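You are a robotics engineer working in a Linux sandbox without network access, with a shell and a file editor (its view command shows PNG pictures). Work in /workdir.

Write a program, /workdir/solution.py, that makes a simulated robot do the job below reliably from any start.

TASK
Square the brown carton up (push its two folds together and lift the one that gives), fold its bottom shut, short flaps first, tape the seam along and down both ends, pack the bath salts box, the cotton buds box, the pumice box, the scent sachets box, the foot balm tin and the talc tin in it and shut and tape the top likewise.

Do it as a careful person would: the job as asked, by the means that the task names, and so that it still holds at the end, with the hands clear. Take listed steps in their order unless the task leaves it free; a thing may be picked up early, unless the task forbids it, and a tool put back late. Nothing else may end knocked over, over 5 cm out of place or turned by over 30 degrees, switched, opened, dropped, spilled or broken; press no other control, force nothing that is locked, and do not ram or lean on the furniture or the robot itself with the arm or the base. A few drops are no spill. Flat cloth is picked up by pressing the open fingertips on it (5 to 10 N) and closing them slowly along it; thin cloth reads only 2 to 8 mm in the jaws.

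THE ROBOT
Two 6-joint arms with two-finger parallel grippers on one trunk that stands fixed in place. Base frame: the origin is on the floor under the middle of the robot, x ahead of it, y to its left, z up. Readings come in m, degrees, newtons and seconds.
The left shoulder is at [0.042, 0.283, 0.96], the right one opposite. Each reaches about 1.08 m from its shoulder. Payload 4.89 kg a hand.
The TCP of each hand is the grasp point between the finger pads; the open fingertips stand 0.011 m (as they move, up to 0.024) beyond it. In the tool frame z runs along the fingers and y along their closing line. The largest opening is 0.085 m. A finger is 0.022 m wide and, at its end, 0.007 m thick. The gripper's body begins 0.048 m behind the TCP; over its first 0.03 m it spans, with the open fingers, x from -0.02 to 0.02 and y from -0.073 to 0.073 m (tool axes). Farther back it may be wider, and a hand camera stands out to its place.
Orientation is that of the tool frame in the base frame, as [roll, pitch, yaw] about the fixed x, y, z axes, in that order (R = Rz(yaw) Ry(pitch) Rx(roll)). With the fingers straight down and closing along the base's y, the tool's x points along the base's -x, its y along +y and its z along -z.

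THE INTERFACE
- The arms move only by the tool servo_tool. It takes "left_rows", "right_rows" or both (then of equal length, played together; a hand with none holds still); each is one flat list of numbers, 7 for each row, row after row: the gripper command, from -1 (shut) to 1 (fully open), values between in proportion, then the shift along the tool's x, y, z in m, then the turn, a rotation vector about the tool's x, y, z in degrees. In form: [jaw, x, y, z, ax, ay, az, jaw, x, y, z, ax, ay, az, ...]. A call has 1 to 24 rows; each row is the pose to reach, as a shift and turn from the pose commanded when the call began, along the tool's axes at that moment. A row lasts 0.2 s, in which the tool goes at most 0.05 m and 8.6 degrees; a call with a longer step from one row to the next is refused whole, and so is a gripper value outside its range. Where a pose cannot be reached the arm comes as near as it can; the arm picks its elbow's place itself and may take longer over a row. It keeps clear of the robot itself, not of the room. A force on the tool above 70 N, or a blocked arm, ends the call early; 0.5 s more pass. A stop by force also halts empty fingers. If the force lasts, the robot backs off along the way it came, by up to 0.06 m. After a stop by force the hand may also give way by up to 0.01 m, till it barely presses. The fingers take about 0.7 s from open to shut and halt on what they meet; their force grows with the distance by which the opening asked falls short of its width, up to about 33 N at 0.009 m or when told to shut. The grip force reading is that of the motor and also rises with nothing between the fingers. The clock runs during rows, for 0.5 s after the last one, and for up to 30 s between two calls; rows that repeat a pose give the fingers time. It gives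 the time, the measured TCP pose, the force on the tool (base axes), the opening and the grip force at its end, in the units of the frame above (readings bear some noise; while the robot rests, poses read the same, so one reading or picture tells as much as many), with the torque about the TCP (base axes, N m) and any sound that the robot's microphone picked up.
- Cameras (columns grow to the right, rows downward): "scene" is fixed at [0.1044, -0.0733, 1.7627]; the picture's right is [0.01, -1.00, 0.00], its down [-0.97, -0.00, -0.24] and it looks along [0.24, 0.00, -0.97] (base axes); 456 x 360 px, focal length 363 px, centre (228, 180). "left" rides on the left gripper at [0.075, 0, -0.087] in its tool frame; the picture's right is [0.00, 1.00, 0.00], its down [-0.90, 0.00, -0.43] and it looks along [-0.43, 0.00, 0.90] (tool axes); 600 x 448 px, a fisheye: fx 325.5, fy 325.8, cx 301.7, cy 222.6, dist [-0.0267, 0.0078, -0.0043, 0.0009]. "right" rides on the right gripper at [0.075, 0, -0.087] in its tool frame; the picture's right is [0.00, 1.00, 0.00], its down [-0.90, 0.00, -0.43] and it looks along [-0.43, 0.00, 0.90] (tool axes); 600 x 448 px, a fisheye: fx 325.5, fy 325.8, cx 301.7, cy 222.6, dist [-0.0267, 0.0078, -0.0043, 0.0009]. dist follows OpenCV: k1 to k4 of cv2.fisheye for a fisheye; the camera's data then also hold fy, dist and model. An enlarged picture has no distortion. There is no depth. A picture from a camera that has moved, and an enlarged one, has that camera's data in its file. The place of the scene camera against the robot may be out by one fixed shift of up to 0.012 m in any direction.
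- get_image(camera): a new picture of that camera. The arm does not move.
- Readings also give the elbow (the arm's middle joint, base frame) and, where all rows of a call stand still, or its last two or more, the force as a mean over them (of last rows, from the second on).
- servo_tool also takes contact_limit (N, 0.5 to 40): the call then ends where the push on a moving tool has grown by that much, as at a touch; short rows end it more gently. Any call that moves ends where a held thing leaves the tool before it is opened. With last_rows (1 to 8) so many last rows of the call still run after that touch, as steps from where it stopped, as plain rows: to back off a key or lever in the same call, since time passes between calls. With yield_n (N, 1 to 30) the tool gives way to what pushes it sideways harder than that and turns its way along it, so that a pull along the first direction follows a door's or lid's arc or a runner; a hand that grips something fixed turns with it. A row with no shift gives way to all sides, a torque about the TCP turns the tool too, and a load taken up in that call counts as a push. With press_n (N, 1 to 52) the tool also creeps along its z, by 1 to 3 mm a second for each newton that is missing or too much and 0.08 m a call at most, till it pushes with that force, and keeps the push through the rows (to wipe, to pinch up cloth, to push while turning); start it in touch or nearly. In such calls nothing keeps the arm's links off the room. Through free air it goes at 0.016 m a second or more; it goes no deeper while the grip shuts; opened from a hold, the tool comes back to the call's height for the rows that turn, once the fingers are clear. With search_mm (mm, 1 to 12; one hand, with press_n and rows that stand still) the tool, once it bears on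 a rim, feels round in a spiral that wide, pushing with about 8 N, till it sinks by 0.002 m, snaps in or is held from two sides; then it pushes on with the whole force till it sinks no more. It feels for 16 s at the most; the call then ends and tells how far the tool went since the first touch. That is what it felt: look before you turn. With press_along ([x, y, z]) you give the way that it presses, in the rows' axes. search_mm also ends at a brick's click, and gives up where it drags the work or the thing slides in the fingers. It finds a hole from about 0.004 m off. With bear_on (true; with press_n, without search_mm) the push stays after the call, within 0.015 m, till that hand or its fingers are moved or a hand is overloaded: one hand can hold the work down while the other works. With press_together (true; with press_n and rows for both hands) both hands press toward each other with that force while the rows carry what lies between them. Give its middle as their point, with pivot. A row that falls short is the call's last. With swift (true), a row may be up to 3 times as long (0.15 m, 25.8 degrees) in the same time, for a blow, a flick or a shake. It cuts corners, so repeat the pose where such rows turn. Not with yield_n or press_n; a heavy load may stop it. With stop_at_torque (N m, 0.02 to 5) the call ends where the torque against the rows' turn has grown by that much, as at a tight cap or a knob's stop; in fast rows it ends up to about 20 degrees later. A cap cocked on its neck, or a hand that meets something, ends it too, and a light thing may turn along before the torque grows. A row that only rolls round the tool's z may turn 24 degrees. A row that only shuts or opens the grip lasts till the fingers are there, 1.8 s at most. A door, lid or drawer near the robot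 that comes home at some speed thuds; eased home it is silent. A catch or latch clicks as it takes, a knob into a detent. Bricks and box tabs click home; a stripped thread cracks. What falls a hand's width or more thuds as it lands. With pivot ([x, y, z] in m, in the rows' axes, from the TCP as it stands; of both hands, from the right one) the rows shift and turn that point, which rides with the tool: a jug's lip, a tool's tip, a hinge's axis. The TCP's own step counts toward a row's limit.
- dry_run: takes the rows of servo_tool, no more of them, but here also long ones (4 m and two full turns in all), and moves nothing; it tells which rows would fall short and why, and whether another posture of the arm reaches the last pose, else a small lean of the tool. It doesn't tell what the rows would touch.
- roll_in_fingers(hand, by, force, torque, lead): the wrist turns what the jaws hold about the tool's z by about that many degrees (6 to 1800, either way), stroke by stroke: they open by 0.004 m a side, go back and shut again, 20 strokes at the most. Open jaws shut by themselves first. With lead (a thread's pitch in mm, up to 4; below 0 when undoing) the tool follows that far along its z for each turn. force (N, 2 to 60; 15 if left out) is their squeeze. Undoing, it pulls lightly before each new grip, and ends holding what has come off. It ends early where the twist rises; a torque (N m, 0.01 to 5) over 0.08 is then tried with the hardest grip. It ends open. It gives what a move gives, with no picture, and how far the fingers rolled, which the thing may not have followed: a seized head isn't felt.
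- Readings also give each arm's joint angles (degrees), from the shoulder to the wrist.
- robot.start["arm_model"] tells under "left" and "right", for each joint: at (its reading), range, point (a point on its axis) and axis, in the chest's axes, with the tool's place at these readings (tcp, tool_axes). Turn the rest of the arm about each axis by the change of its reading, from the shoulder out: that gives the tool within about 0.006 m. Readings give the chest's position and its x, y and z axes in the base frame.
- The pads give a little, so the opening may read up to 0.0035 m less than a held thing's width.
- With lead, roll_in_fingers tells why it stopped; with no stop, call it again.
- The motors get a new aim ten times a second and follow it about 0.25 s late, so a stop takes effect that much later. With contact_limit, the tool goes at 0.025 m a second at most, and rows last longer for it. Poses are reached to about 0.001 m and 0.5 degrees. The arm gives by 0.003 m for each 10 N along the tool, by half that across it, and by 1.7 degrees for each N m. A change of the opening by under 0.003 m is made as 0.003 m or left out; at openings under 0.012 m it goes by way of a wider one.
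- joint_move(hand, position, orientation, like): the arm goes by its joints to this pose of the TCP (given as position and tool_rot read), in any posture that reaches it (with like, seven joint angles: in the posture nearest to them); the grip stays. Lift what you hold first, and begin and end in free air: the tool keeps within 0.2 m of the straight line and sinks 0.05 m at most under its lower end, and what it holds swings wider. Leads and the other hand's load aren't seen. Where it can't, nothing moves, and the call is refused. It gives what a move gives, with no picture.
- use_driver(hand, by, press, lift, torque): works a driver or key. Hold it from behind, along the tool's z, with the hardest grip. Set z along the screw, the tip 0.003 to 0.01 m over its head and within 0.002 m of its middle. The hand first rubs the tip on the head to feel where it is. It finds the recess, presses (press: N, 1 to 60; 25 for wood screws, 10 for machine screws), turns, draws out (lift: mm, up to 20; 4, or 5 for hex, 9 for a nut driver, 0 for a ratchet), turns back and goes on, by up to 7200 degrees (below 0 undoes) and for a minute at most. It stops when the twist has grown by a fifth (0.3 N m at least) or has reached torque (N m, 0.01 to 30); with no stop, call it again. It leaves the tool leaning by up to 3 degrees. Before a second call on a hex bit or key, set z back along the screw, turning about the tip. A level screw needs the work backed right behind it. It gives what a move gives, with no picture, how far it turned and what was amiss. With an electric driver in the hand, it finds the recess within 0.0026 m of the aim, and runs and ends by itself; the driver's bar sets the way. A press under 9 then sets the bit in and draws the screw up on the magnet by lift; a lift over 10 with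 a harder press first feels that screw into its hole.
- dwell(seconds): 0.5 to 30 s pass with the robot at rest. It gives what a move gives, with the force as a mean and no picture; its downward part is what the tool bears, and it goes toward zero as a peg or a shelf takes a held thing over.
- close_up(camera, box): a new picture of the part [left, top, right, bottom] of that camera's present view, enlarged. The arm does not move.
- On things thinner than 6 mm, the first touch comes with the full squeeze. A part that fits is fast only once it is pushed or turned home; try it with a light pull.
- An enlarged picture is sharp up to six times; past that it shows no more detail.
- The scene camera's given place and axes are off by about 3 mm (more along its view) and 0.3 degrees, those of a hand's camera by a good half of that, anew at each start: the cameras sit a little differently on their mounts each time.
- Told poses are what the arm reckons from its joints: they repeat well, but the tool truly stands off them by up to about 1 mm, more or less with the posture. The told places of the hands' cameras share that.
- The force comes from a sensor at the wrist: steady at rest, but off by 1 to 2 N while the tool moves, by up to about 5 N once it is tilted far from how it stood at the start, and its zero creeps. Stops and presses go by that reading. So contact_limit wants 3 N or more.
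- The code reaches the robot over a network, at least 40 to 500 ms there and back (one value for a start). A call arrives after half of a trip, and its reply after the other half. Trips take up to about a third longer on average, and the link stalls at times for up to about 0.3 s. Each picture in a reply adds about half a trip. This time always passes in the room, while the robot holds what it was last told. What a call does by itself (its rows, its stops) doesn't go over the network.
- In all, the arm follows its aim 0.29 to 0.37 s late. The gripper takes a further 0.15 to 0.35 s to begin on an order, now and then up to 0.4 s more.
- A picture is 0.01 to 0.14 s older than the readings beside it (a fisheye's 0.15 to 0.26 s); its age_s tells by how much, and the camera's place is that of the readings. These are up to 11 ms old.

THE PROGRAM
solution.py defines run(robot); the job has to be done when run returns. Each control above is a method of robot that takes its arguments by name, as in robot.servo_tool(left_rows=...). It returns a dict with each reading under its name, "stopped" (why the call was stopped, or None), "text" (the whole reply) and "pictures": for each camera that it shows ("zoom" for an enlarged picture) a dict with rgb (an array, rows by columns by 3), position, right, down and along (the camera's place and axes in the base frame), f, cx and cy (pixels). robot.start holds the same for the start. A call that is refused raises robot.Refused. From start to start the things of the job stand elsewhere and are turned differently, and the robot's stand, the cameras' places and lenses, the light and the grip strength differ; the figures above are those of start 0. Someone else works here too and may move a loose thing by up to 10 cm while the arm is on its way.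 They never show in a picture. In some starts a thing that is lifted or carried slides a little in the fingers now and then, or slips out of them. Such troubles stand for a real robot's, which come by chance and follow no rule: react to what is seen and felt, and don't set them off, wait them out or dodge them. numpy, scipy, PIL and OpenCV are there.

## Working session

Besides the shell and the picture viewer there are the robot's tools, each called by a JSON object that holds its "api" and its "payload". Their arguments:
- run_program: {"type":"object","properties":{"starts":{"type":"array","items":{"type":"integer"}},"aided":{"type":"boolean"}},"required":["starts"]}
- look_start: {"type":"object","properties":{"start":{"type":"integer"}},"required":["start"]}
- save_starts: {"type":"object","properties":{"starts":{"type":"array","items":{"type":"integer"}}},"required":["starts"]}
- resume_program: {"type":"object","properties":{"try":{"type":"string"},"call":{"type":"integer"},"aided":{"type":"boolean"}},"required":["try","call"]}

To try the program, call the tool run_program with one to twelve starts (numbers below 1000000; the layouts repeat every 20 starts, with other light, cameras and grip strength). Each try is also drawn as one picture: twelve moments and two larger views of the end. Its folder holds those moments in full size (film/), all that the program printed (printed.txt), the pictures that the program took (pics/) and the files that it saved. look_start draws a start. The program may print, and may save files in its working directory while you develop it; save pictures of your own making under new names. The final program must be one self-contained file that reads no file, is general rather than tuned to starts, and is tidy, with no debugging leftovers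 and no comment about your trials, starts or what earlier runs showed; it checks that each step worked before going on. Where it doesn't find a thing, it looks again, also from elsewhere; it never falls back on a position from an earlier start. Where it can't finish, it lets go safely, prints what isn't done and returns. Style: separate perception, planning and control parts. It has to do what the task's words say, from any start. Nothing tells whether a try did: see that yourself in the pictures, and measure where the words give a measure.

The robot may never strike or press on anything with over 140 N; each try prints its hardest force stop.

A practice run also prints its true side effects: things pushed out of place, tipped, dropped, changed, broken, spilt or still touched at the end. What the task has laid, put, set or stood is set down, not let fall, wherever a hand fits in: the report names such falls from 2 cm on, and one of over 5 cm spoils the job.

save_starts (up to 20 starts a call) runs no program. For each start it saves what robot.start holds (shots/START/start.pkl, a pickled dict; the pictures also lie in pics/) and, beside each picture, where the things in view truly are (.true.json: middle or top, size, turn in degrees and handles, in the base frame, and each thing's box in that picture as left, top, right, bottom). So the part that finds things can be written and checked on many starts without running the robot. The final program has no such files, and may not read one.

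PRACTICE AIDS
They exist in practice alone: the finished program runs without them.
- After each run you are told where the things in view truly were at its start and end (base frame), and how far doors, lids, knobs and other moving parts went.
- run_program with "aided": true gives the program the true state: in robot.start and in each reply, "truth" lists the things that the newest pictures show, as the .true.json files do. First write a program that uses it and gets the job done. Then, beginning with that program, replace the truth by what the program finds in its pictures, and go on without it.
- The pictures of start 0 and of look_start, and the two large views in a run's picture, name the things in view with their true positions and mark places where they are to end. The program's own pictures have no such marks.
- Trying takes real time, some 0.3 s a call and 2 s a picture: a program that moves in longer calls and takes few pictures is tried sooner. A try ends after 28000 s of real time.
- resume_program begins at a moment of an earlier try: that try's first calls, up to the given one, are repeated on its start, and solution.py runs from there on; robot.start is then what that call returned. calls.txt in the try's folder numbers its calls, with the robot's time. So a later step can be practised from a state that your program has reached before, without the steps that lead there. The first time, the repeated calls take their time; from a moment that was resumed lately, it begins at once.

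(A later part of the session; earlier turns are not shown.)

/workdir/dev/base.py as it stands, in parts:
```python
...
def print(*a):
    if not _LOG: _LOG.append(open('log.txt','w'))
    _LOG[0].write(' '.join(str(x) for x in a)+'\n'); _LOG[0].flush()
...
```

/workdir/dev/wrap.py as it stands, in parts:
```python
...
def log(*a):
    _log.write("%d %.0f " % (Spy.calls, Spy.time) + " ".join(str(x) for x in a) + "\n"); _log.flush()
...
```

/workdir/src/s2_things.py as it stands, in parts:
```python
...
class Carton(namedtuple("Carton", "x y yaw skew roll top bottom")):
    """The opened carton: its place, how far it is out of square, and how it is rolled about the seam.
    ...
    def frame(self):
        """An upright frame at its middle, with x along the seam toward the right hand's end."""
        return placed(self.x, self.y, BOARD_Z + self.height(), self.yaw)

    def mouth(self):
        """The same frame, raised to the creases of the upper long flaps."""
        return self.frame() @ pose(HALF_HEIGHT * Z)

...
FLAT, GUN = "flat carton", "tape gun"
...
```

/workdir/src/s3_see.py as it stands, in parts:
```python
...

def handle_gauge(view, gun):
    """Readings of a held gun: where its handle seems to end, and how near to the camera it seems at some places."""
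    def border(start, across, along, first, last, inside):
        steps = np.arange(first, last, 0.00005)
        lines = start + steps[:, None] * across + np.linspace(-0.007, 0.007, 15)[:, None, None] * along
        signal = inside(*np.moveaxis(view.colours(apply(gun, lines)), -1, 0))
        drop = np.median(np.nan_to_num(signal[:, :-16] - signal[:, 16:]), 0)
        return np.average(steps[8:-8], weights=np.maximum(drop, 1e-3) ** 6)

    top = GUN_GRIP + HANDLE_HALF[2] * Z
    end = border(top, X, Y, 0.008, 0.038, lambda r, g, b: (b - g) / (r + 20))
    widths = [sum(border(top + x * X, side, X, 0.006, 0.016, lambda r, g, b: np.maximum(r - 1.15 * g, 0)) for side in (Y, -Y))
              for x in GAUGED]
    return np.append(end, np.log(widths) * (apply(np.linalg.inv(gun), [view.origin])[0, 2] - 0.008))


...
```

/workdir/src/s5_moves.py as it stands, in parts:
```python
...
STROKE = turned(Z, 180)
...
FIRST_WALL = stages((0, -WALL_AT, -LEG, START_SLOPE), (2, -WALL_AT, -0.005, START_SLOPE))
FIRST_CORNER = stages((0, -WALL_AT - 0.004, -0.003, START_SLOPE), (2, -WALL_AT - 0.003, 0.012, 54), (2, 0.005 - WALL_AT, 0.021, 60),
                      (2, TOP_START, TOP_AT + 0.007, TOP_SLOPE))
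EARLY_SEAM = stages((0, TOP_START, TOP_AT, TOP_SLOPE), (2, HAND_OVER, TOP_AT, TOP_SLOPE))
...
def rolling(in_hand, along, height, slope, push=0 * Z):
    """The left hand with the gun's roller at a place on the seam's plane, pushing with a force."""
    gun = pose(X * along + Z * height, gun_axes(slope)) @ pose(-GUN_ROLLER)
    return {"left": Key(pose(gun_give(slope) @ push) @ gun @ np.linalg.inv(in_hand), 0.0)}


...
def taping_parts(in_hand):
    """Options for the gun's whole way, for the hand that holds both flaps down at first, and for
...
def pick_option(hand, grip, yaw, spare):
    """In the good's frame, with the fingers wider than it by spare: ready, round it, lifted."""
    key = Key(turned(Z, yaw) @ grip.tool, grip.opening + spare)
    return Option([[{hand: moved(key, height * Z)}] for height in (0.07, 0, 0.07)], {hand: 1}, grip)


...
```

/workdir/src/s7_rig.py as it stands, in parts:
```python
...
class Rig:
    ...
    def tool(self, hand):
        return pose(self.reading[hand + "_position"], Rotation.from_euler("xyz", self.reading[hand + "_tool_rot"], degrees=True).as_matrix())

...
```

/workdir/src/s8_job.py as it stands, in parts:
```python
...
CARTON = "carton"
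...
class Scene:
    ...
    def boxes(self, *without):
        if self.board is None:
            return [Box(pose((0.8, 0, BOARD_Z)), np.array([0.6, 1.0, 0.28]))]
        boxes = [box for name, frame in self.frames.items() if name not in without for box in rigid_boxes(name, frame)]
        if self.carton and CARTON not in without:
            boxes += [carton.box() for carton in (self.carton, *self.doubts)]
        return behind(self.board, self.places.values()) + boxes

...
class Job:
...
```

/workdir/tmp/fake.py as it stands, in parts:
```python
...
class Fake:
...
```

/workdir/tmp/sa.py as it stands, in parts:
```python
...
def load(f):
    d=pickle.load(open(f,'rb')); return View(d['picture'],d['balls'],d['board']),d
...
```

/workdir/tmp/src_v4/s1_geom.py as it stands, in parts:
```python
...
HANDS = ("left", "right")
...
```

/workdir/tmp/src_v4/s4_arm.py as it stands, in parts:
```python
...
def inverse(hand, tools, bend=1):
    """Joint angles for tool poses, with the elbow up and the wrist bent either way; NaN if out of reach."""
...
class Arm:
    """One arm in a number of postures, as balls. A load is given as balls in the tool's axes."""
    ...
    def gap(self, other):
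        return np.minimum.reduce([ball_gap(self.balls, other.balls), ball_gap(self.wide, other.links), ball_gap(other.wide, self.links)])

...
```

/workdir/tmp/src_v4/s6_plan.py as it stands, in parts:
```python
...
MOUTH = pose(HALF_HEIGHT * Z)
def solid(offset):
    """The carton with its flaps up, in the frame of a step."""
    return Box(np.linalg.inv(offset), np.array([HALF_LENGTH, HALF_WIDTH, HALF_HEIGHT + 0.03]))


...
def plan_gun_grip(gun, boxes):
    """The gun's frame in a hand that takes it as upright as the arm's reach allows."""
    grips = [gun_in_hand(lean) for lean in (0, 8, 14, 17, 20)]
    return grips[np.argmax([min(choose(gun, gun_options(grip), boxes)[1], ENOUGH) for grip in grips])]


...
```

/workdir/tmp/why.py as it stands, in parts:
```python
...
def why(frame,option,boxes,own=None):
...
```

```bash
cd /workdir && for s in 3 29 35 37 38; do echo "== $s"; grep -n -B4 -A2 "SETBACK.*OutOfReach\|SETBACK.*out of reach" runs/044_start$s/log.txt | cut -c1-330 | head -24; done
```

```text
== 3
321-409 905 tape/lay_strip/press/go l z941 e2.2 F[-1.7 -3.3 -1.2] T[-4.8  7.1 -2.4] o22.0 g44
322-410 907 tape/lay_strip/press/go l z966 e1.7 F[-1.6 -2.5 -2.2] T[-5.4  6.6 -2.8] o22.0 g44
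323-411 909   MSG left hand out of reach, approached as far as the arm can: row 5 (row 5: the arm would meet the other arm; short by 0.005 m and 1.0 degrees)
324-411 909 tape/lay_strip/go l z989 e0.0 F[ 0.4  1.5 -1.6] T[ 0.8  4.8 -2.9] o22.0 g44
325:411 909 SETBACK <run_path>.OutOfReach: out of reach ['tape', 'lay_strip', 'go', 'play', 'play']
326-412 911   MSG left hand out of reach, approached as far as the arm can: row 3 (row 3: the arm would meet the other arm; short by 0.018 m and 0.0 degrees)
327-412 911 get_clear/get_clear/back_off l z989 e0.0 F[ 0.4  1.5 -1.4] T[ 1.1  5.1 -3. ] o22.0 g44
== 29
90-121 295 tape/lay_strip/press/go l z1013 e2.6 F[-3.6 -4.9 -5.5] T[-7.9  1.1  0.8] o22.0 g35
91-122 297 tape/lay_strip/press/go l z1038 e1.8 F[-3.  -4.6 -6.6] T[-8.8  1.2  0.8] o22.0 g34
92-123 300   MSG left hand out of reach, approached as far as the arm can: row 5 (row 5: the arm would meet the other arm; short by 0.009 m and 2.0 degrees)
93-123 300 tape/lay_strip/go l z1058 e0.0 F[-0.6 -0.3 -6. ] T[-2.5 -2.8  0.4] o22.0 g35
94:123 300 SETBACK <run_path>.OutOfReach: out of reach ['tape', 'lay_strip', 'go', 'play', 'play']
95-124 301   MSG left hand out of reach, approached as far as the arm can: row 3 (row 3: the arm would meet the other arm; short by 0.015 m and 0.0 degrees)
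96-124 301 get_clear/get_clear/back_off l z1058 e0.0 F[-0.9 -0.3 -6.2] T[-2.6 -3.   0.6] o22.0 g35
== 35
305-391 907 tape/lay_strip/press/go l z941 e2.0 F[-1.2 -8.9 -6.5] T[-6.8 -0.3  7.6] o22.1 g28
306-392 909 tape/lay_strip/press/go l z966 e1.4 F[-1.8 -9.4 -6.9] T[-7.4 -1.1  7.4] o22.1 g29
307-393 912   MSG left hand out of reach, approached as far as the arm can: row 8 (row 8: the arm would meet the other arm; short by 0.009 m and 2.0 degrees)
308-393 912 tape/lay_strip/go l z1004 e0.0 F[-0.3 -4.4 -6.5] T[-1.  -2.4  6.4] o22.1 g29
309:393 912 SETBACK <run_path>.OutOfReach: out of reach ['tape', 'lay_strip', 'go', 'play', 'play']
310-394 914   MSG left hand out of reach, approached as far as the arm can: row 3 (row 3: the arm would meet the other arm; short by 0.01 m and 0.0 degrees)
311-394 914 get_clear/get_clear/back_off l z1004 e0.0 F[-0.6 -4.6 -6.4] T[-0.9 -2.2  6.7] o22.1 g29
--
340-431 994 tape/lay_strip/press/go l z941 e1.6 F[-1.  -8.3 -7. ] T[-6.8 -1.4  6.5] o22.1 g29
341-432 997 tape/lay_strip/press/go l z967 e2.0 F[-1.2 -7.9 -6.8] T[-5.9 -1.1  7. ] o22.1 g29
342-433 1000   MSG left hand out of reach, approached as far as the arm can: row 8 (row 8: the arm would meet the other arm; short by 0.011 m and 2.0 degrees)
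343-433 1000 tape/lay_strip/go l z1003 e0.0 F[-0.5 -4.6 -6.6] T[-0.8 -2.4  6.8] o22.1 g29
344:433 1000 SETBACK <run_path>.OutOfReach: out of reach ['tape', 'lay_strip', 'go', 'play', 'play']
345-434 1001 get_clear/get_clear/back_off l z1003 e0.1 F[-0.5 -4.5 -6.3] T[-0.8 -2.1  6.6] o22.1 g29
346-435 1004 get_clear/get_clear/back_off r z951 e10.1 F[1.5 0.6 1.2] T[-0.6  1.7 -0.6] o85.0 g0
--
375-472 1083 tape/lay_strip/press/go l z941 e2.0 F[ -1.5 -10.6  -6.2] T[-7.9 -1.1  6.5] o22.3 g29
376-473 1086 tape/lay_strip/press/go l z966 e1.9 F[-1.4 -9.1 -7. ] T[-7.6 -0.8  6.8] o22.3 g29
377-474 1089   MSG left hand out of reach, approached as far as the arm can: row 8 (row 8: the arm would meet the other arm; short by 0.009 m and 2.0 degrees)
378-474 1089 tape/lay_strip/go l z1004 e0.0 F[-0.1 -4.4 -6.7] T[-0.9 -2.6  6.3] o22.3 g28
379:474 1089 SETBACK <run_path>.OutOfReach: out of reach ['tape', 'lay_strip', 'go', 'play', 'play']
380-475 1090   MSG left hand out of reach, approached as far as the arm can: row 3 (row 3: the arm would meet the other arm; short by 0.01 m and 0.0 degrees)
381-475 1090 get_clear/get_clear/back_off l z1004 e0.0 F[-0.1 -4.2 -6.4] T[-0.8 -2.2  6. ] o22.3 g28
== 37
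295-369 856 tape/lay_strip/press/go l z967 e1.3 F[ -6.7  -4.2 -12.1] T[-9.8 -6.3  4.7] o22.1 g37
296-370 858 tape/lay_strip/press/go l z968 e2.3 F[ -8.1  -5.4 -11.3] T[-10.7  -5.8   4.5] o22.1 g37
297-371 860   MSG left hand out of reach, approached as far as the arm can: row 6 (row 6: the arm would meet the other arm; short by 0.009 m and 2.0 degrees)
298-371 860 tape/lay_strip/go l z994 e0.0 F[ -5.5  -0.3 -12.3] T[-5.3 -8.6  3.5] o22.1 g37
299:371 860 SETBACK <run_path>.OutOfReach: out of reach ['tape', 'lay_strip', 'go', 'play', 'play']
300-372 862   MSG left hand out of reach, approached as far as the arm can: row 3 (row 3: the arm would meet the other arm; short by 0.013 m and 0.0 degrees)
301-372 862 get_clear/get_clear/back_off l z993 e0.0 F[ -5.6  -0.4 -12.1] T[-5.2 -8.4  3.6] o22.1 g37
== 38
313-392 912 tape/lay_strip/press/go l z966 e2.2 F[-5.4 -8.9 -4.2] T[-5.2  2.6 10.3] o22.0 g31
314-393 914 tape/lay_strip/press/go l z967 e3.2 F[ -6.4 -11.6  -3. ] T[-6.6  3.2 10.9] o22.0 g31
315-394 917   MSG left hand out of reach, approached as far as the arm can: row 8 (row 8: the arm would meet the other arm; short by 0.006 m and 1.0 degrees)
316-394 917 tape/lay_strip/go l z1006 e0.0 F[-3.8 -5.1 -3.8] T[0.2 0.6 9.4] o22.0 g30
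317:394 917 SETBACK <run_path>.OutOfReach: out of reach ['tape', 'lay_strip', 'go', 'play', 'play']
318-395 918   MSG left hand out of reach, approached as far as the arm can: row 3 (row 3: the arm would meet the other arm; short by 0.017 m and 0.0 degrees)
319-395 918 get_clear/get_clear/back_off l z1007 e0.0 F[-3.8 -4.9 -3.6] T[0.3 0.8 9.2] o22.0 g30
--
350-433 1000 tape/lay_strip/press/go l z941 e2.7 F[ -5.9 -10.6  -3.5] T[-6.1  2.1  9.8] o22.0 g31
351-434 1003 tape/lay_strip/press/go l z965 e2.1 F[-5.3 -9.6 -4.5] T[-6.2  2.4 10.1] o22.0 g31
352-435 1006   MSG left hand out of reach, approached as far as the arm can: row 8 (row 8: the arm would meet the other arm; short by 0.008 m and 2.0 degrees)
353-435 1006 tape/lay_strip/go l z1004 e0.0 F[-3.6 -5.  -4. ] T[-0.2  0.   9.4] o22.0 g31
354:435 1006 SETBACK <run_path>.OutOfReach: out of reach ['tape', 'lay_strip', 'go', 'play', 'play']
355-436 1008   MSG left hand out of reach, approached as far as the arm can: row 3 (row 3: the arm would meet the other arm; short by 0.017 m and 0.0 degrees)
356-436 1008 get_clear/get_clear/back_off l z1004 e0.0 F[-3.8 -5.2 -4. ] T[-0.1  0.   9.8] o22.0 g31
--
387-475 1092 tape/lay_strip/press/go l z966 e1.8 F[-5.  -8.3 -3.8] T[-3.9  1.8  9.1] o22.0 g31
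388-476 1093 tape/lay_strip/press/go l z967 e2.7 F[ -6.2 -10.8  -3.2] T[-5.8  2.6  9.3] o22.0 g31
389-477 1096   MSG left hand out of reach, approached as far as the arm can: row 7 (row 7: the arm would meet the other arm; short by 0.008 m and 2.0 degrees)
390-477 1096 tape/lay_strip/go l z1000 e0.0 F[-3.8 -5.2 -4.2] T[-0.3 -0.3  9.6] o22.0 g31
391:477 1096 SETBACK <run_path>.OutOfReach: out of reach ['tape', 'lay_strip', 'go', 'play', 'play']
392-478 1098   MSG left hand out of reach, approached as far as the arm can: row 3 (row 3: the arm would meet the other arm; short by 0.013 m and 0.0 degrees)
393-478 1098 get_clear/get_clear/back_off l z999 e0.0 F[-3.7 -5.  -4.1] T[-0.2  0.   9.3] o22.0 g31
```

```bash
cd /workdir && for s in 21 28; do echo "== $s"; grep -n -B12 -A1 "SETBACK.*follow their" runs/044_start$s/log.txt | cut -c1-300 | head -16; done
```

```text
== 21
198-248 564   MSG right hand out of reach, approached as far as the arm can: row 1 (row 1: the arm would meet the other arm; short by 0.02 m and 6.0 degrees)
199-248 564   joints [-14.8 -13.1  94.6  82.4  91.3 -14.7  49.7  45.6  44.4  76.8 109.1 140. ]
200-248 564   route OFF crossing [] [  0.2  -1.1  -0.4  -0.6   1.3   0.3  -0.7  -2.4   3.    8.7   7.7 -13.2]
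201-249 565   MSG right hand out of reach, approached as far as the arm can: row 1 (row 1: the arm would meet the other arm; short by 0.021 m and 6.0 degrees)
202-249 565   joints [-14.9 -12.7  94.8  82.7  90.7 -14.8  49.7  45.6  44.4  76.8 109.1 140. ]
203-249 565   route OFF crossing [] [  0.1  -0.7  -0.2  -0.3   0.7   0.2  -0.7  -2.4   3.    8.7   7.7 -13.2]
204-250 566   MSG right hand out of reach, approached as far as the arm can: row 1 (row 1: the arm would meet the other arm; short by 0.021 m and 6.0 degrees)
205-250 566   joints [-15.  -12.5  94.9  82.9  90.4 -14.8  49.7  45.6  44.4  76.8 109.1 140. ]
206-250 566   route OFF crossing [] [  0.   -0.5  -0.1  -0.1   0.4   0.2  -0.7  -2.4   3.    8.7   7.7 -13.2]
207-251 567   MSG right hand out of reach, approached as far as the arm can: row 1 (row 1: the arm would meet the other arm; short by 0.018 m and 5.0 degrees)
208-251 567   joints [-15.1 -12.3  95.1  83.2  90.2 -14.9  49.8  45.5  44.6  76.7 109.  140.6]
209-251 567   route OFF crossing [] [ -0.1  -0.3   0.1   0.2   0.2   0.1  -0.6  -2.5   3.2   8.6   7.6 -12.6]
210:251 567 SETBACK <run_path>.Setback: the arms do not follow their route ['pack_one', 'approach', 'travel']
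211-253 573 empty_hands/put_back r z790 e0.3 F[-0.1  1.4 -0.2] T[-1.7  0.  -0.3] o45.2 g9
--
226-268 601   MSG right hand out of reach, approached as far as the arm can: row 1 (row 1: the arm would meet the other arm; short by 0.017 m and 5.0 degrees)
== 28
189-233 578   MSG right hand out of reach, approached as far as the arm can: row 1 (row 1: the arm would meet the other arm; short by 0.019 m and 6.0 degrees)
190-233 578   joints [-15.  -12.9  94.8  82.7  90.7 -15.   49.4  46.4  43.   73.2 104.8 150.1]
191-233 578   route OFF crossing [] [  0.   -0.9  -0.2  -0.3   0.7   0.   -0.3  -2.2   2.9   7.2   6.5 -10.8]
192-234 579   MSG right hand out of reach, approached as far as the arm can: row 1 (row 1: the arm would meet the other arm; short by 0.017 m and 5.0 degrees)
193-234 579   joints [-15.2 -12.4  94.8  82.7  90.1 -15.1  49.4  46.4  43.1  73.  104.5 151.2]
194-234 579   route OFF crossing [] [-0.2 -0.4 -0.2 -0.3  0.1 -0.1 -0.3 -2.2  3.   7.   6.2 -9.7]
195-235 580   MSG right hand out of reach, approached as far as the arm can: row 1 (row 1: the arm would meet the other arm; short by 0.015 m and 5.0 degrees)
196-235 580   joints [-15.2 -12.3  95.   83.   90.2 -15.1  49.4  46.7  42.7  72.1 103.9 152.1]
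197-235 580   route OFF crossing [] [-0.2 -0.3  0.   0.   0.2 -0.1 -0.3 -1.9  2.6  6.1  5.6 -8.8]
198-236 582   MSG right hand out of reach, approached as far as the arm can: row 1 (row 1: the arm would meet the other arm; short by 0.024 m and 8.0 degrees)
199-236 582   joints [-15.  -11.9  94.8  82.8  90.1 -15.   49.4  46.7  42.7  72.2 103.9 152.1]
200-236 582   route OFF crossing [] [ 0.   0.1 -0.2 -0.2  0.1  0.  -0.3 -1.9  2.6  6.2  5.6 -8.8]
201:236 582 SETBACK <run_path>.Setback: the arms do not follow their route ['pack_one', 'approach', 'travel']
202-238 589 empty_hands/put_back r z790 e0.8 F[-0.7 -1.2  0.6] T[ 1.4 -0.3  0.9] o45.2 g14
--
217-253 621   MSG right hand out of reach, approached as far as the arm can: row 1 (row 1: the arm would meet the other arm; short by 0.017 m and 5.0 degrees)
```

```bash
cd /workdir && ls runs/044_start35 | grep -v "^v0" | head -40; sed -n 388,396p runs/044_start35/calls.txt | cut -c1-400; cat tmp/r1.py; cat tmp/why.py
```

```text
calls.txt
film
film.png
log.txt
pics
printed.txt
solution.py
state1.pkl
state10.pkl
state11.pkl
state12.pkl
state13.pkl
state14.pkl
state15.pkl
state16.pkl
state2.pkl
state3.pkl
state4.pkl
state5.pkl
state6.pkl
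state7.pkl
state8.pkl
state9.pkl
388 901.4 s servo_tool
389 902.9 s servo_tool
390 904.4 s servo_tool
391 906.7 s servo_tool
392 909.1 s servo_tool
393 912.2 s servo_tool
394 913.5 s servo_tool
395 916.0 s servo_tool
396 916.1 s get_image
exec(open('tmp/why.py').read())
import pickle
B,fr,c,_,g,packed,_=pickle.load(open('runs/043_start7/state5.pkl','rb'))
d=pickle.load(open('runs/043_start7/v0177.pkl','rb'))
job=Job(Fake(7)); sc=job.scene; sc.board=B; sc.frames=d['frames']; sc.places=dict(fr); sc.carton=Carton(*d['carton'])
job.gun_grip=plan_gun_grip(sc.frames[GUN],sc.boxes(GUN))
frame=sc.carton.mouth()@STROKE; _,holders,braces=taping_parts(job.gun_grip)
holder=job.pick_option(frame,holders,solid(MOUTH),[GUN]); print('holder',holder.style.tool[:3,2],holder.style.tool[:3,1],holder.bends)
go=job.pick_option(sc.frames[GUN],gun_options(job.gun_grip),without=[GUN])
lj=inverse('left',sc.frames[GUN]@go.phases[-1][0]['left'].tool,1); sc.frames.pop(GUN)
goal=first_joints(holder,frame)
start=np.array([lj,PARKED]); goal=np.array([goal['left'],goal['right']]); print(start,goal)
R=Router(start,goal,{'left':0.022,'right':0.085},{'left':go.load,'right':None},True,sc.boxes()); path=R.route(); print(len(path),R.wanted)
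G=R.gaps(path)
for i in range(0,len(path),4): print(i,np.int32(path[i]).ravel(),np.int32(G[i]*1e3), np.int32(np.degrees(np.arcsin(forward('left',path[i,0])[0][2,2]))))
exec(open('tmp/fake.py').read().split("if __name__")[0])
def why(frame,option,boxes,own=None):
    K=samples(option); res=[]; n=len(next(iter(K.values()))); prev={}
    for r in range(n):
        A={}
        for h in K:
            q=inverse(h,frame@K[h][r].tool,option.bends[h]); a=A[h]=Arm(h,q[None],K[h][r].opening,option.load if h=='left' else None); t=h[0]
            if not np.isfinite(q).all(): res.append((-0.18,r,t+':reach')); continue
            s=np.minimum(q-JOINT_LOW,JOINT_HIGH-q); res.append((s.min()*0.002,r,t+':j%d=%.0f'%(s.argmin()+1,q[s.argmin()]))); res.append((0.002*(abs(q[4])-LEAST_SWING),r,t+':swing'))
            if h in prev: res.append((0.002*(140-np.abs(q-prev[h]).max()),r,t+':leap'))
            prev[h]=q
            res+=[(ball_gap(a.end,a.links[:,:35])[0]+LINK_MARGIN,r,t+':hand-arm'),(ball_gap(a.links[:,35:],a.links[:,:13])[0],r,t+':wrist-arm'),(box_gap(a.balls[:,17:],TRUNK)[0],r,t+':trunk'),(level_room(a.body)[0],r,t+':level')]
            for i,b in enumerate(boxes): res.append((box_gap(a.balls[:,17:],[b])[0],r,t+':box%d'%i))
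            if own: res.append((box_gap(a.links[:,17:],[Box(frame@own.frame,own.half)])[0],r,t+':own'))
        if len(A)>1: res.append((A['left'].gap(A['right'])[0],r,'mutual'))
    res.sort(); out={}
    for v,r,t in res:
        if v<0.02 and t[:4] not in out and len(out)<3: out[t[:4]]='%s@%d %.0f'%(t,r,v*1e3)
    return ', '.join(out.values()) or 'ok'
def boxes_of(B,fr,*wo): return behind(B,fr.values())+[b for n,f in fr.items() if n not in wo for b in rigid_boxes(n,f)]
```

```bash
cd /workdir && cat > tmp/mu.py <<'E'
exec(open('tmp/why.py').read())
import pickle,glob,re
NAMES=['sh']*5+['upper']*12+['knee']*4+['fore']*14+['w1']*6+['w2']*5+['w3']*4+['body']*2+['cam']*2+['blk']*2+['palm']*2+['link']*12+['fing']*12+['load']*30
def pair(a,b):
    A,B=a.balls[0],b.balls[0]; D=np.linalg.norm(A[:,None,:3]-B[None,:,:3],axis=-1)-A[:,None,3]-B[None,:,3]
    out={}
    for k in np.argsort(D.ravel())[:400]:
        i,j=np.unravel_index(k,D.shape); out.setdefault(NAMES[i]+'-'+NAMES[j],round(D[i,j]*1e3))
    return dict(list(out.items())[:4])
if __name__=='__main__':
  for q in ([-14.8,-13.1,94.6,82.4,91.3,-14.7,49.7,45.6,44.4,76.8,109.1,140.],[-15.,-11.9,94.8,82.8,90.1,-15.,49.4,46.7,42.7,72.2,103.9,152.1]):
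    q=np.reshape(q,(2,6)); a,b=[Arm(h,q[i][None],0.045) for i,h in enumerate(HANDS)]; print(a.gap(b),pair(a,b))
  for s in (3,29,35,37,38):
    run='runs/044_start%d'%s; L=open(run+'/log.txt').read().split('\n')
    call=[int(l.split()[0]) for l in L if 'SETBACK' in l and 'OutOfReach' in l][0]
    v=[f for f in sorted(glob.glob(run+'/v*.pkl')) if int(f[-8:-4])<call][-1]; d=pickle.load(open(v,'rb'))
    B,fr,c,_,g,packed,_=pickle.load(open(run+'/state5.pkl','rb'))
    job=Job(Fake(s%20)); sc=job.scene; sc.board=B; sc.frames=dict(d['frames']); sc.frames[GUN]=fr[GUN]; sc.places=dict(fr); sc.carton=Carton(*d['carton'])
    grip=plan_gun_grip(sc.frames[GUN],sc.boxes(GUN)); frame=sc.carton.mouth()@STROKE; _,holders,braces=taping_parts(grip)
    holder=job.pick_option(frame,holders,solid(MOUTH),[GUN]); print(s,call,why(frame,holder,sc.boxes(CARTON,GUN),solid(MOUTH)), np.round(holder.style.tool[:3,2],2),holder.bends)
    r=Arm('right',inverse('right',frame@holder.style.tool,holder.bends['right'])[None],0.082)
    for p in [FIRST_WALL[-1],*FIRST_CORNER,*EARLY_SEAM]:
        t=frame@rolling(grip,*p)['left'].tool; l=Arm('left',inverse('left',t,-1)[None],0.022,holder.load)
        print('   z%.0f'%(t[2,3]*1e3),np.round(l.gap(r)*1e3),pair(l,r))
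E
python3 tmp/mu.py
```

```text
[-0.005] {'link-w3': 1, 'link-w2': 8, 'palm-w3': 28, 'palm-w2': 33}
[-0.006] {'link-w3': 0, 'link-w2': 7, 'palm-w3': 27, 'palm-w2': 33}
3 411 mutual@4 20 [-0.31  0.14 -0.94] {'left': -1, 'right': 1}
   z962 [46.] {'w2-upper': 46, 'w1-upper': 55, 'w2-knee': 62, 'w1-knee': 71}
   z964 [42.] {'w2-upper': 42, 'w1-upper': 51, 'w2-knee': 60, 'w1-knee': 68}
   z979 [38.] {'w2-upper': 38, 'w1-upper': 47, 'w2-knee': 48, 'w1-knee': 56}
   z994 [33.] {'w2-upper': 33, 'w2-knee': 37, 'w1-upper': 41, 'w1-knee': 46}
   z1005 [32.] {'w2-knee': 32, 'w2-upper': 35, 'w1-knee': 41, 'w1-upper': 42}
   z1016 [29.] {'w2-knee': 29, 'w2-upper': 36, 'w1-knee': 37, 'load-fore': 37}
   z1020 [29.] {'load-fore': 29, 'w2-knee': 34, 'w1-knee': 43, 'w2-upper': 44}
   z1023 [20.] {'load-fore': 20, 'w2-knee': 41, 'w1-knee': 50, 'w2-upper': 53}
   z1016 [27.] {'load-fore': 27, 'w2-knee': 46, 'w1-knee': 54, 'w2-upper': 56}
   z1016 [24.] {'load-fore': 24, 'w2-knee': 61, 'w1-knee': 69, 'w2-upper': 73}
   z1016 [20.] {'load-fore': 20, 'load-fing': 55, 'w1-w2': 71, 'load-link': 72}
29 123 r:j3=20@0 17 [-0.24  0.24 -0.94] {'left': -1, 'right': 1}
   z1034 [36.] {'load-knee': 36, 'cam-knee': 36, 'cam-upper': 41, 'load-fore': 47}
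   z1036 [32.] {'load-knee': 32, 'cam-knee': 33, 'cam-upper': 37, 'load-fore': 45}
   z1051 [22.] {'cam-knee': 22, 'load-knee': 24, 'cam-upper': 30, 'load-fore': 31}
   z1066 [15.] {'cam-knee': 15, 'load-knee': 21, 'load-fore': 22, 'cam-upper': 28}
   z1077 [15.] {'load-fore': 15, 'cam-knee': 17, 'load-knee': 27, 'cam-upper': 34}
   z1088 [14.] {'load-fore': 14, 'cam-knee': 23, 'load-knee': 37, 'cam-upper': 44}
   z1092 [16.] {'load-fore': 16, 'cam-knee': 36, 'load-knee': 51, 'cam-upper': 59}
   z1095 [20.] {'load-fore': 20, 'cam-knee': 50, 'load-knee': 67, 'fing-fore': 73}
   z1088 [22.] {'load-fore': 22, 'cam-knee': 52, 'load-knee': 68, 'load-fing': 73}
   z1088 [27.] {'load-fore': 27, 'load-fing': 52, 'load-link': 59, 'cam-knee': 73}
   z1088 [31.] {'load-fing': 31, 'load-fore': 33, 'load-link': 43, 'load-palm': 76}
35 393 mutual@3 16 [-0.34 -0.   -0.94] {'left': -1, 'right': 1}
   z962 [20.] {'w2-upper': 20, 'w1-upper': 31, 'w1-fore': 67, 'fore-fore': 70}
   z964 [17.] {'w2-upper': 17, 'w1-upper': 28, 'w1-fore': 66, 'fore-fore': 68}
   z979 [9.] {'w2-upper': 9, 'w1-upper': 21, 'w1-fore': 53, 'fore-fore': 60}
   z994 [3.] {'w2-upper': 3, 'w1-upper': 15, 'w1-fore': 41, 'fore-fore': 52}
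   z1005 [2.] {'w2-upper': 2, 'w1-upper': 14, 'w1-fore': 34, 'w2-knee': 41}
   z1016 [1.] {'w2-upper': 1, 'w1-upper': 13, 'w1-fore': 29, 'w2-knee': 31}
   z1020 [9.] {'w2-upper': 9, 'w1-upper': 20, 'w2-knee': 29, 'w1-fore': 31}
   z1023 [16.] {'w2-upper': 16, 'w1-upper': 28, 'w2-knee': 29, 'w1-fore': 34}
   z1016 [22.] {'w2-upper': 22, 'w1-upper': 33, 'w2-knee': 36, 'w1-fore': 38}
   z1016 [36.] {'w2-upper': 36, 'w2-knee': 43, 'w1-fore': 47, 'w1-upper': 47}
   z1016 [42.] {'w1-w2': 42, 'load-fore': 46, 'w1-w1': 52, 'w2-upper': 53}
37 371 ok [-0.34 -0.   -0.94] {'left': -1, 'right': 1}
   z962 [26.] {'w2-upper': 26, 'w1-upper': 36, 'w2-knee': 70, 'w1-knee': 79}
   z964 [21.] {'w2-upper': 21, 'w1-upper': 32, 'w2-knee': 68, 'w1-knee': 77}
   z979 [17.] {'w2-upper': 17, 'w1-upper': 27, 'w2-knee': 53, 'w1-knee': 63}
   z994 [11.] {'w2-upper': 11, 'w1-upper': 21, 'w2-knee': 39, 'w1-knee': 49}
   z1005 [12.] {'w2-upper': 12, 'w1-upper': 22, 'w2-knee': 30, 'w1-knee': 40}
   z1016 [12.] {'w2-upper': 12, 'w1-upper': 22, 'w2-knee': 22, 'w1-knee': 32}
   z1020 [21.] {'w2-upper': 21, 'w2-knee': 24, 'w1-upper': 30, 'w1-knee': 34}
   z1023 [27.] {'w2-knee': 27, 'w2-upper': 30, 'w1-knee': 38, 'w1-upper': 39}
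   z1016 [33.] {'w2-knee': 33, 'w2-upper': 34, 'w1-upper': 44, 'w1-knee': 44}
   z1016 [42.] {'load-fore': 42, 'w2-knee': 45, 'w2-upper': 50, 'w1-knee': 55}
   z1016 [32.] {'load-fore': 32, 'w1-w2': 48, 'w2-knee': 59, 'w1-w1': 59}
38 394 ok [-0.34 -0.   -0.94] {'left': -1, 'right': 1}
   z962 [35.] {'w2-upper': 35, 'w1-upper': 45, 'w2-knee': 92, 'fore-knee': 95}
   z964 [31.] {'w2-upper': 31, 'w1-upper': 40, 'w2-knee': 90, 'fore-knee': 91}
   z979 [26.] {'w2-upper': 26, 'w1-upper': 35, 'w2-knee': 76, 'w1-knee': 84}
   z994 [23.] {'w2-upper': 23, 'w1-upper': 32, 'w2-knee': 62, 'w1-knee': 71}
   z1005 [25.] {'w2-upper': 25, 'w1-upper': 34, 'w2-knee': 53, 'w1-knee': 62}
   z1016 [27.] {'w2-upper': 27, 'w1-upper': 35, 'w2-knee': 46, 'w1-knee': 55}
   z1020 [37.] {'w2-upper': 37, 'w1-upper': 45, 'w2-knee': 47, 'w1-knee': 56}
   z1023 [45.] {'w2-upper': 45, 'w2-knee': 50, 'load-fore': 53, 'w1-upper': 54}
   z1016 [49.] {'w2-upper': 49, 'w2-knee': 56, 'w1-upper': 58, 'load-fore': 59}
   z1016 [51.] {'load-fore': 51, 'w1-w2': 63, 'w2-upper': 66, 'w2-knee': 66}
   z1016 [42.] {'load-fore': 42, 'w1-w2': 49, 'w1-w1': 60, 'fore-w2': 70}
```

```bash
cd /workdir && for s in 3 7 22 29 31 32 33 35 37 38; do echo "== $s"; grep "handle_gauge\|SETBACK" runs/044_start$s/log.txt | sed 's/ (0\.[0-9]s)//; s/handle_gauge//; s/<run_path>.//' | cut -c1-120 | paste -sd'|' | cut -c1-1100; done; sed -n '/^def handle_gauge/,/^def tape_seen/p' src/s3_see.py
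```

```text
== 3
126 293  du 0.0 dw 0.0 true du 1.7 dw 0.1|132 314  du 0.5 dw 13.4 true du 0.9 dw 0.8|165 378  du 0.3 dw 9.6 true du 1.4 dw 4.9|175 409  du -0.0 dw 5.6 true du 1.5 dw 3.2|394 873  du 0.0 dw 0.0 true du 0.3 dw 0.2|399 888  du 0.6 dw 9.0 true du -0.1 dw 2.6|411 909 SETBACK OutOfReach: out of reach ['tape', 'lay_strip', 'go', 'play', 'play']|414 913  du 0.8 dw 11.8 true du -0.5 dw 2.0|434 954  du 0.0 dw 0.0 true du 1.2 dw 0.3|441 972  du 0.7 dw 10.9 true du 0.7 dw 1.1|475 1042  du 3.5 dw 28.2 true du 0.3 dw 4.7|486 1074  du 3.1 dw 24.3 true du 0.8 dw 5.0
== 7
137 364  du 0.0 dw 0.0 true du 1.0 dw -0.0|143 382  du 0.1 dw 10.7 true du 3.2 dw 13.2|176 459  du 0.1 dw 14.5 true du 3.0 dw 14.8|185 490  du 0.1 dw 15.5 true du 2.8 dw 15.2
== 22
118 287  du 0.0 dw 0.0 true du 7.6 dw 0.5|124 304  du -2.1 dw -19.2 true du 88.9 dw -95.3|135 323 SETBACK Setback: the gun turns in the fingers ['tape', 'lay_strip', 'press', 'go']|138 329  du 0.5 dw -3.1 true du 86.9 dw -118.8|178 418 SETBACK Setback: the arms have no room ['tape', 'take_gun', 'pick_option']|185 429 SETBACK Setback: the arms have no room ['tape', 'take_gun', 'pick_option']
== 29
106 258  du 0.0 dw 0.0 true du 3.3 dw -0.7|112 279  du 0.3 dw 7.0 true du 4.6 dw -4.1|123 300 SETBACK OutOfReach: out of reach ['tape', 'lay_strip', 'go', 'play', 'play']|126 302  du 0.3 dw 7.3 true du 4.6 dw -2.7|142 342 SETBACK Setback: the arms have no room ['tape', '<genexpr>', 'pick_option']|149 359 SETBACK Setback: the arms have no room ['tape', '<genexpr>', 'pick_option']
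== 31
95 240  du 0.0 dw 0.0 true du 5.4 dw -0.2|101 261  du 0.1 dw 8.4 true du 7.2 dw -6.7|129 323  du 0.6 dw 10.3 true du 6.4 dw -0.4|139 354  du 0.8 dw 10.6 true du 5.9 dw -2.0|149 377 SETBACK Setback: the tape does not cover the seam and both ends ['tape']|163 403  du 0.0 dw 0.0 true du 4.7 dw 0.0|169 423  du -0.1 dw 6.0 true du 6.3 dw -3.1|199 488  du 0.3 dw 11.6 true du 5.1 dw 3.1|208 519  du 0.4 dw 12.3 true du 4.4 dw 2.9|353 842 SETBACK Setback: the pumice box does not go down into the carton ['pack_one']|400 941 SETBACK Setback: the pumice box is not to be seen ['pack_one', 'take_good', 'locate']|424 986 SETBACK Setback: the bath salts box does not go down into the carton ['pack_one']|427 995 SETBACK Setback: stopped in row 4 (right hand): the force on the tool passed its limit at 88 N (the readings are|429 998 SETBACK Setback: stopped in row 5 (right hand): the force on the tool passed its limit at 71 N (the readings are|443 1019 SETBACK Setback: the carton is not to be seen as it should be ['locate_carton']
== 32
107 249  du 0.0 dw 0.0 true du 4.2 dw 0.7|113 267  du -0.0 dw 6.5 true du 5.7 dw -2.9|142 333  du 0.0 dw 11.8 true du 4.7 dw 3.9|152 364  du -0.0 dw 6.2 true du 3.7 dw 2.3|201 467 SETBACK Setback: something is in the way at the bath salts box ['pack_one', 'take_good']|381 854  du 0.0 dw 0.0 true du 5.1 dw -0.2|387 871  du 0.3 dw 19.3 true du 7.0 dw 6.2|416 940  du 0.5 dw 18.2 true du 6.4 dw 6.8|425 970  du 0.6 dw 16.0 true du 5.8 dw 7.8
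== 33
104 250  du 0.0 dw 0.0 true du 2.2 dw 0.2|109 267  du -0.0 dw 15.4 true du 5.3 dw 2.2|141 342  du -0.4 dw 20.5 true du 5.6 dw 4.7|150 373  du -0.5 dw 12.2 true du 6.3 dw 6.6|364 871  du 0.0 dw 0.0 true du 2.6 dw -0.6|371 894  du 0.5 dw 9.5 true du 3.1 dw 1.1|407 980  du -0.5 dw 12.9 true du 3.6 dw 4.3|417 1012  du 1.0 dw 1.6 true du 7.1 dw -5.2|419 1018 SETBACK Setback: stopped in row 8 (left hand): the held thing left the tool; the commanded pose is now the meas|433 1049 SETBACK Setback: the tape gun is not to be seen ['empty_hands', 'locate']
== 35
125 307  du 0.0 dw 0.0 true du 0.9 dw -1.2|131 325  du -1.1 dw 10.9 true du -1.0 dw 10.1|166 402  du 2.9 dw 32.5 true du -1.1 dw 15.7|177 434  du -0.4 dw 13.8 true du -1.5 dw 14.8|376 876  du 0.0 dw 0.0 true du 1.7 dw 1.6|381 890  du 0.4 dw 4.0 true du 2.2 dw -0.6|393 912 SETBACK OutOfReach: out of reach ['tape', 'lay_strip', 'go', 'play', 'play']|396 916  du 0.2 dw 3.1 true du 1.5 dw 0.2|418 963  du 0.0 dw 0.0 true du 1.6 dw 1.2|423 978  du 0.0 dw 0.3 true du 1.7 dw -3.3|433 1000 SETBACK OutOfReach: out of reach ['tape', 'lay_strip', 'go', 'play', 'play']|436 1004  du -0.0 dw 1.0 true du 1.0 dw -4.3|458 1050  du 0.0 dw 0.0 true du 0.5 dw -1.4|463 1064  du -0.6 dw 1.7 true du 1.5 dw -7.7|474 1089 SETBACK OutOfReach: out of reach ['tape', 'lay_strip', 'go', 'play', 'play']|477 1092  du -0.7 dw 4.0 true du 1.1 dw -4.4
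== 37
102 241  du 0.0 dw 0.0 true du 1.5 dw 0.2|108 260  du 0.7 dw 14.3 true du 1.0 dw 0.4|146 341  du 0.1 dw 11.8 true du 0.2 dw 5.8|156 373  du -0.3 dw 7.1 true du 1.0 dw 6.0|354 823  du 0.0 dw 0.0 true du 1.2 dw 0.2|359 838  du 0.6 dw 8.5 true du 0.6 dw -0.6|371 860 SETBACK OutOfReach: out of reach ['tape', 'lay_strip', 'go', 'play', 'play']|374 864  du -0.1 dw 6.3 true du 0.0 dw 1.7|395 909  du 0.0 dw 0.0 true du 1.2 dw -0.4|400 924  du 1.2 dw 5.4 true du 60.5 dw -210.9|414 947 SETBACK Setback: the roller does not meet the carton ['tape', 'lay_strip', 'press']|417 952  du -1.5 dw -6.6 true du 53.1 dw -223.7|448 1016 SETBACK Setback: the arms have no room ['tape', 'take_gun', 'pick_option']
== 38
106 256  du 0.0 dw 0.0 true du -2.1 dw -0.0|112 275  du -0.7 dw 0.8 true du -1.3 dw -3.5|148 361  du -0.4 dw 2.0 true du -1.1 dw 0.6|159 393  du -0.3 dw 1.3 true du -0.6 dw 0.6|248 590 SETBACK Setback: the pumice box is not in the fingers ['pack_one', 'take_good']|374 873  du 0.0 dw 0.0 true du -2.8 dw 0.4|380 889  du -0.3 dw 1.6 true du -1.1 dw -3.6|394 917 SETBACK OutOfReach: out of reach ['tape', 'lay_strip', 'go', 'play', 'play']|397 921  du -0.1 dw 2.0 true du -0.9 dw -0.7|418 964  du 0.0 dw 0.0 true du -3.4 dw -0.2|423 979  du -0.5 dw 2.0 true du -2.2 dw -0.5|435 1006 SETBACK OutOfReach: out of reach ['tape', 'lay_strip', 'go', 'play', 'play']|438 1010  du -0.2 dw 5.3 true du -2.9 dw 0.0|459 1054  du 0.0 dw 0.0 true du -2.5 dw -0.4|465 1070  du -0.7 dw -0.4 true du -1.0 dw 0.1|477 1096 SETBACK OutOfReach: out of reach ['tape', 'lay_strip', 'go', 'play', 'play']|480 1100  du -0.4 dw 1.3 true du -1.5 dw -1.0
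def handle_gauge(view, gun):
    """Readings of a held gun: where its handle seems to end, and how near to the camera it seems at some places."""
    def border(start, across, along, first, last, inside):
        steps = np.arange(first, last, 0.00005)
        lines = start + steps[:, None] * across + np.linspace(-0.007, 0.007, 15)[:, None, None] * along
        signal = inside(*np.moveaxis(view.colours(apply(gun, lines)), -1, 0))
        drop = np.median(np.nan_to_num(signal[:, :-16] - signal[:, 16:]), 0)
        return np.average(steps[8:-8], weights=np.maximum(drop, 1e-3) ** 6)

    top = GUN_GRIP + HANDLE_HALF[2] * Z
    end = border(top, X, Y, 0.008, 0.038, lambda r, g, b: (b - g) / (r + 20))
    widths = [sum(border(top + x * X, side, X, 0.006, 0.016, lambda r, g, b: np.maximum(r - 1.15 * g, 0)) for side in (Y, -Y))
              for x in GAUGED]
    return np.append(end, np.log(widths) * (apply(np.linalg.inv(gun), [view.origin])[0, 2] - 0.008))


def gun_slide(change):
    """The likeliest slide and turn of the gun between the pads, given the change of its handle's readings."""
    effects = np.vstack([(1, 1.3, 0.03), np.column_stack([0 * GAUGED, 1 + 0 * GAUGED, GAUGED]), np.eye(3)])
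    spreads = np.array([0.001] + [0.002] * len(GAUGED) + [0.0015, 0.0015, 0.08])
    along, rise, slope = np.linalg.lstsq(effects / spreads[:, None], np.append(change, (0, 0, 0)) / spreads, rcond=None)[0]
    return pose(GUN_GRIP + (along, 0, rise)) @ turned(Y, -np.degrees(slope)) @ pose(-GUN_GRIP)


def search_good(views, board, name):
    good = GOODS[name]
    places = densest(views, good.colour, board @ pose((0.025, 0, good.size[2])), BOARD_HALF + (0.04, 0.02), good.size[1], 4)
    frames = [placed(x, y, BOARD_Z, yaw) for x, y, _ in places for yaw in range(0, 180, 180 if good.round else 30)]
    found = find_rigid(views, RIGID[name].faces, good.colour, frames)
    if (np.abs(np.linalg.inv(board) @ found.thing)[:2, 3] < BOARD_HALF + 0.012).all():
        return found
    frames = [pose((TABLE_Z - BOARD_Z) * Z) @ found.thing]
    return find_rigid(views, RIGID[name].faces, good.colour, frames)


def search(views, board, name):
    if name == FLAT:
        return search_flat(views, board, BOARD_HALF)
    return search_gun(views, board) if name == GUN else search_good(views, board, name)


def tape_seen(views, carton):
```

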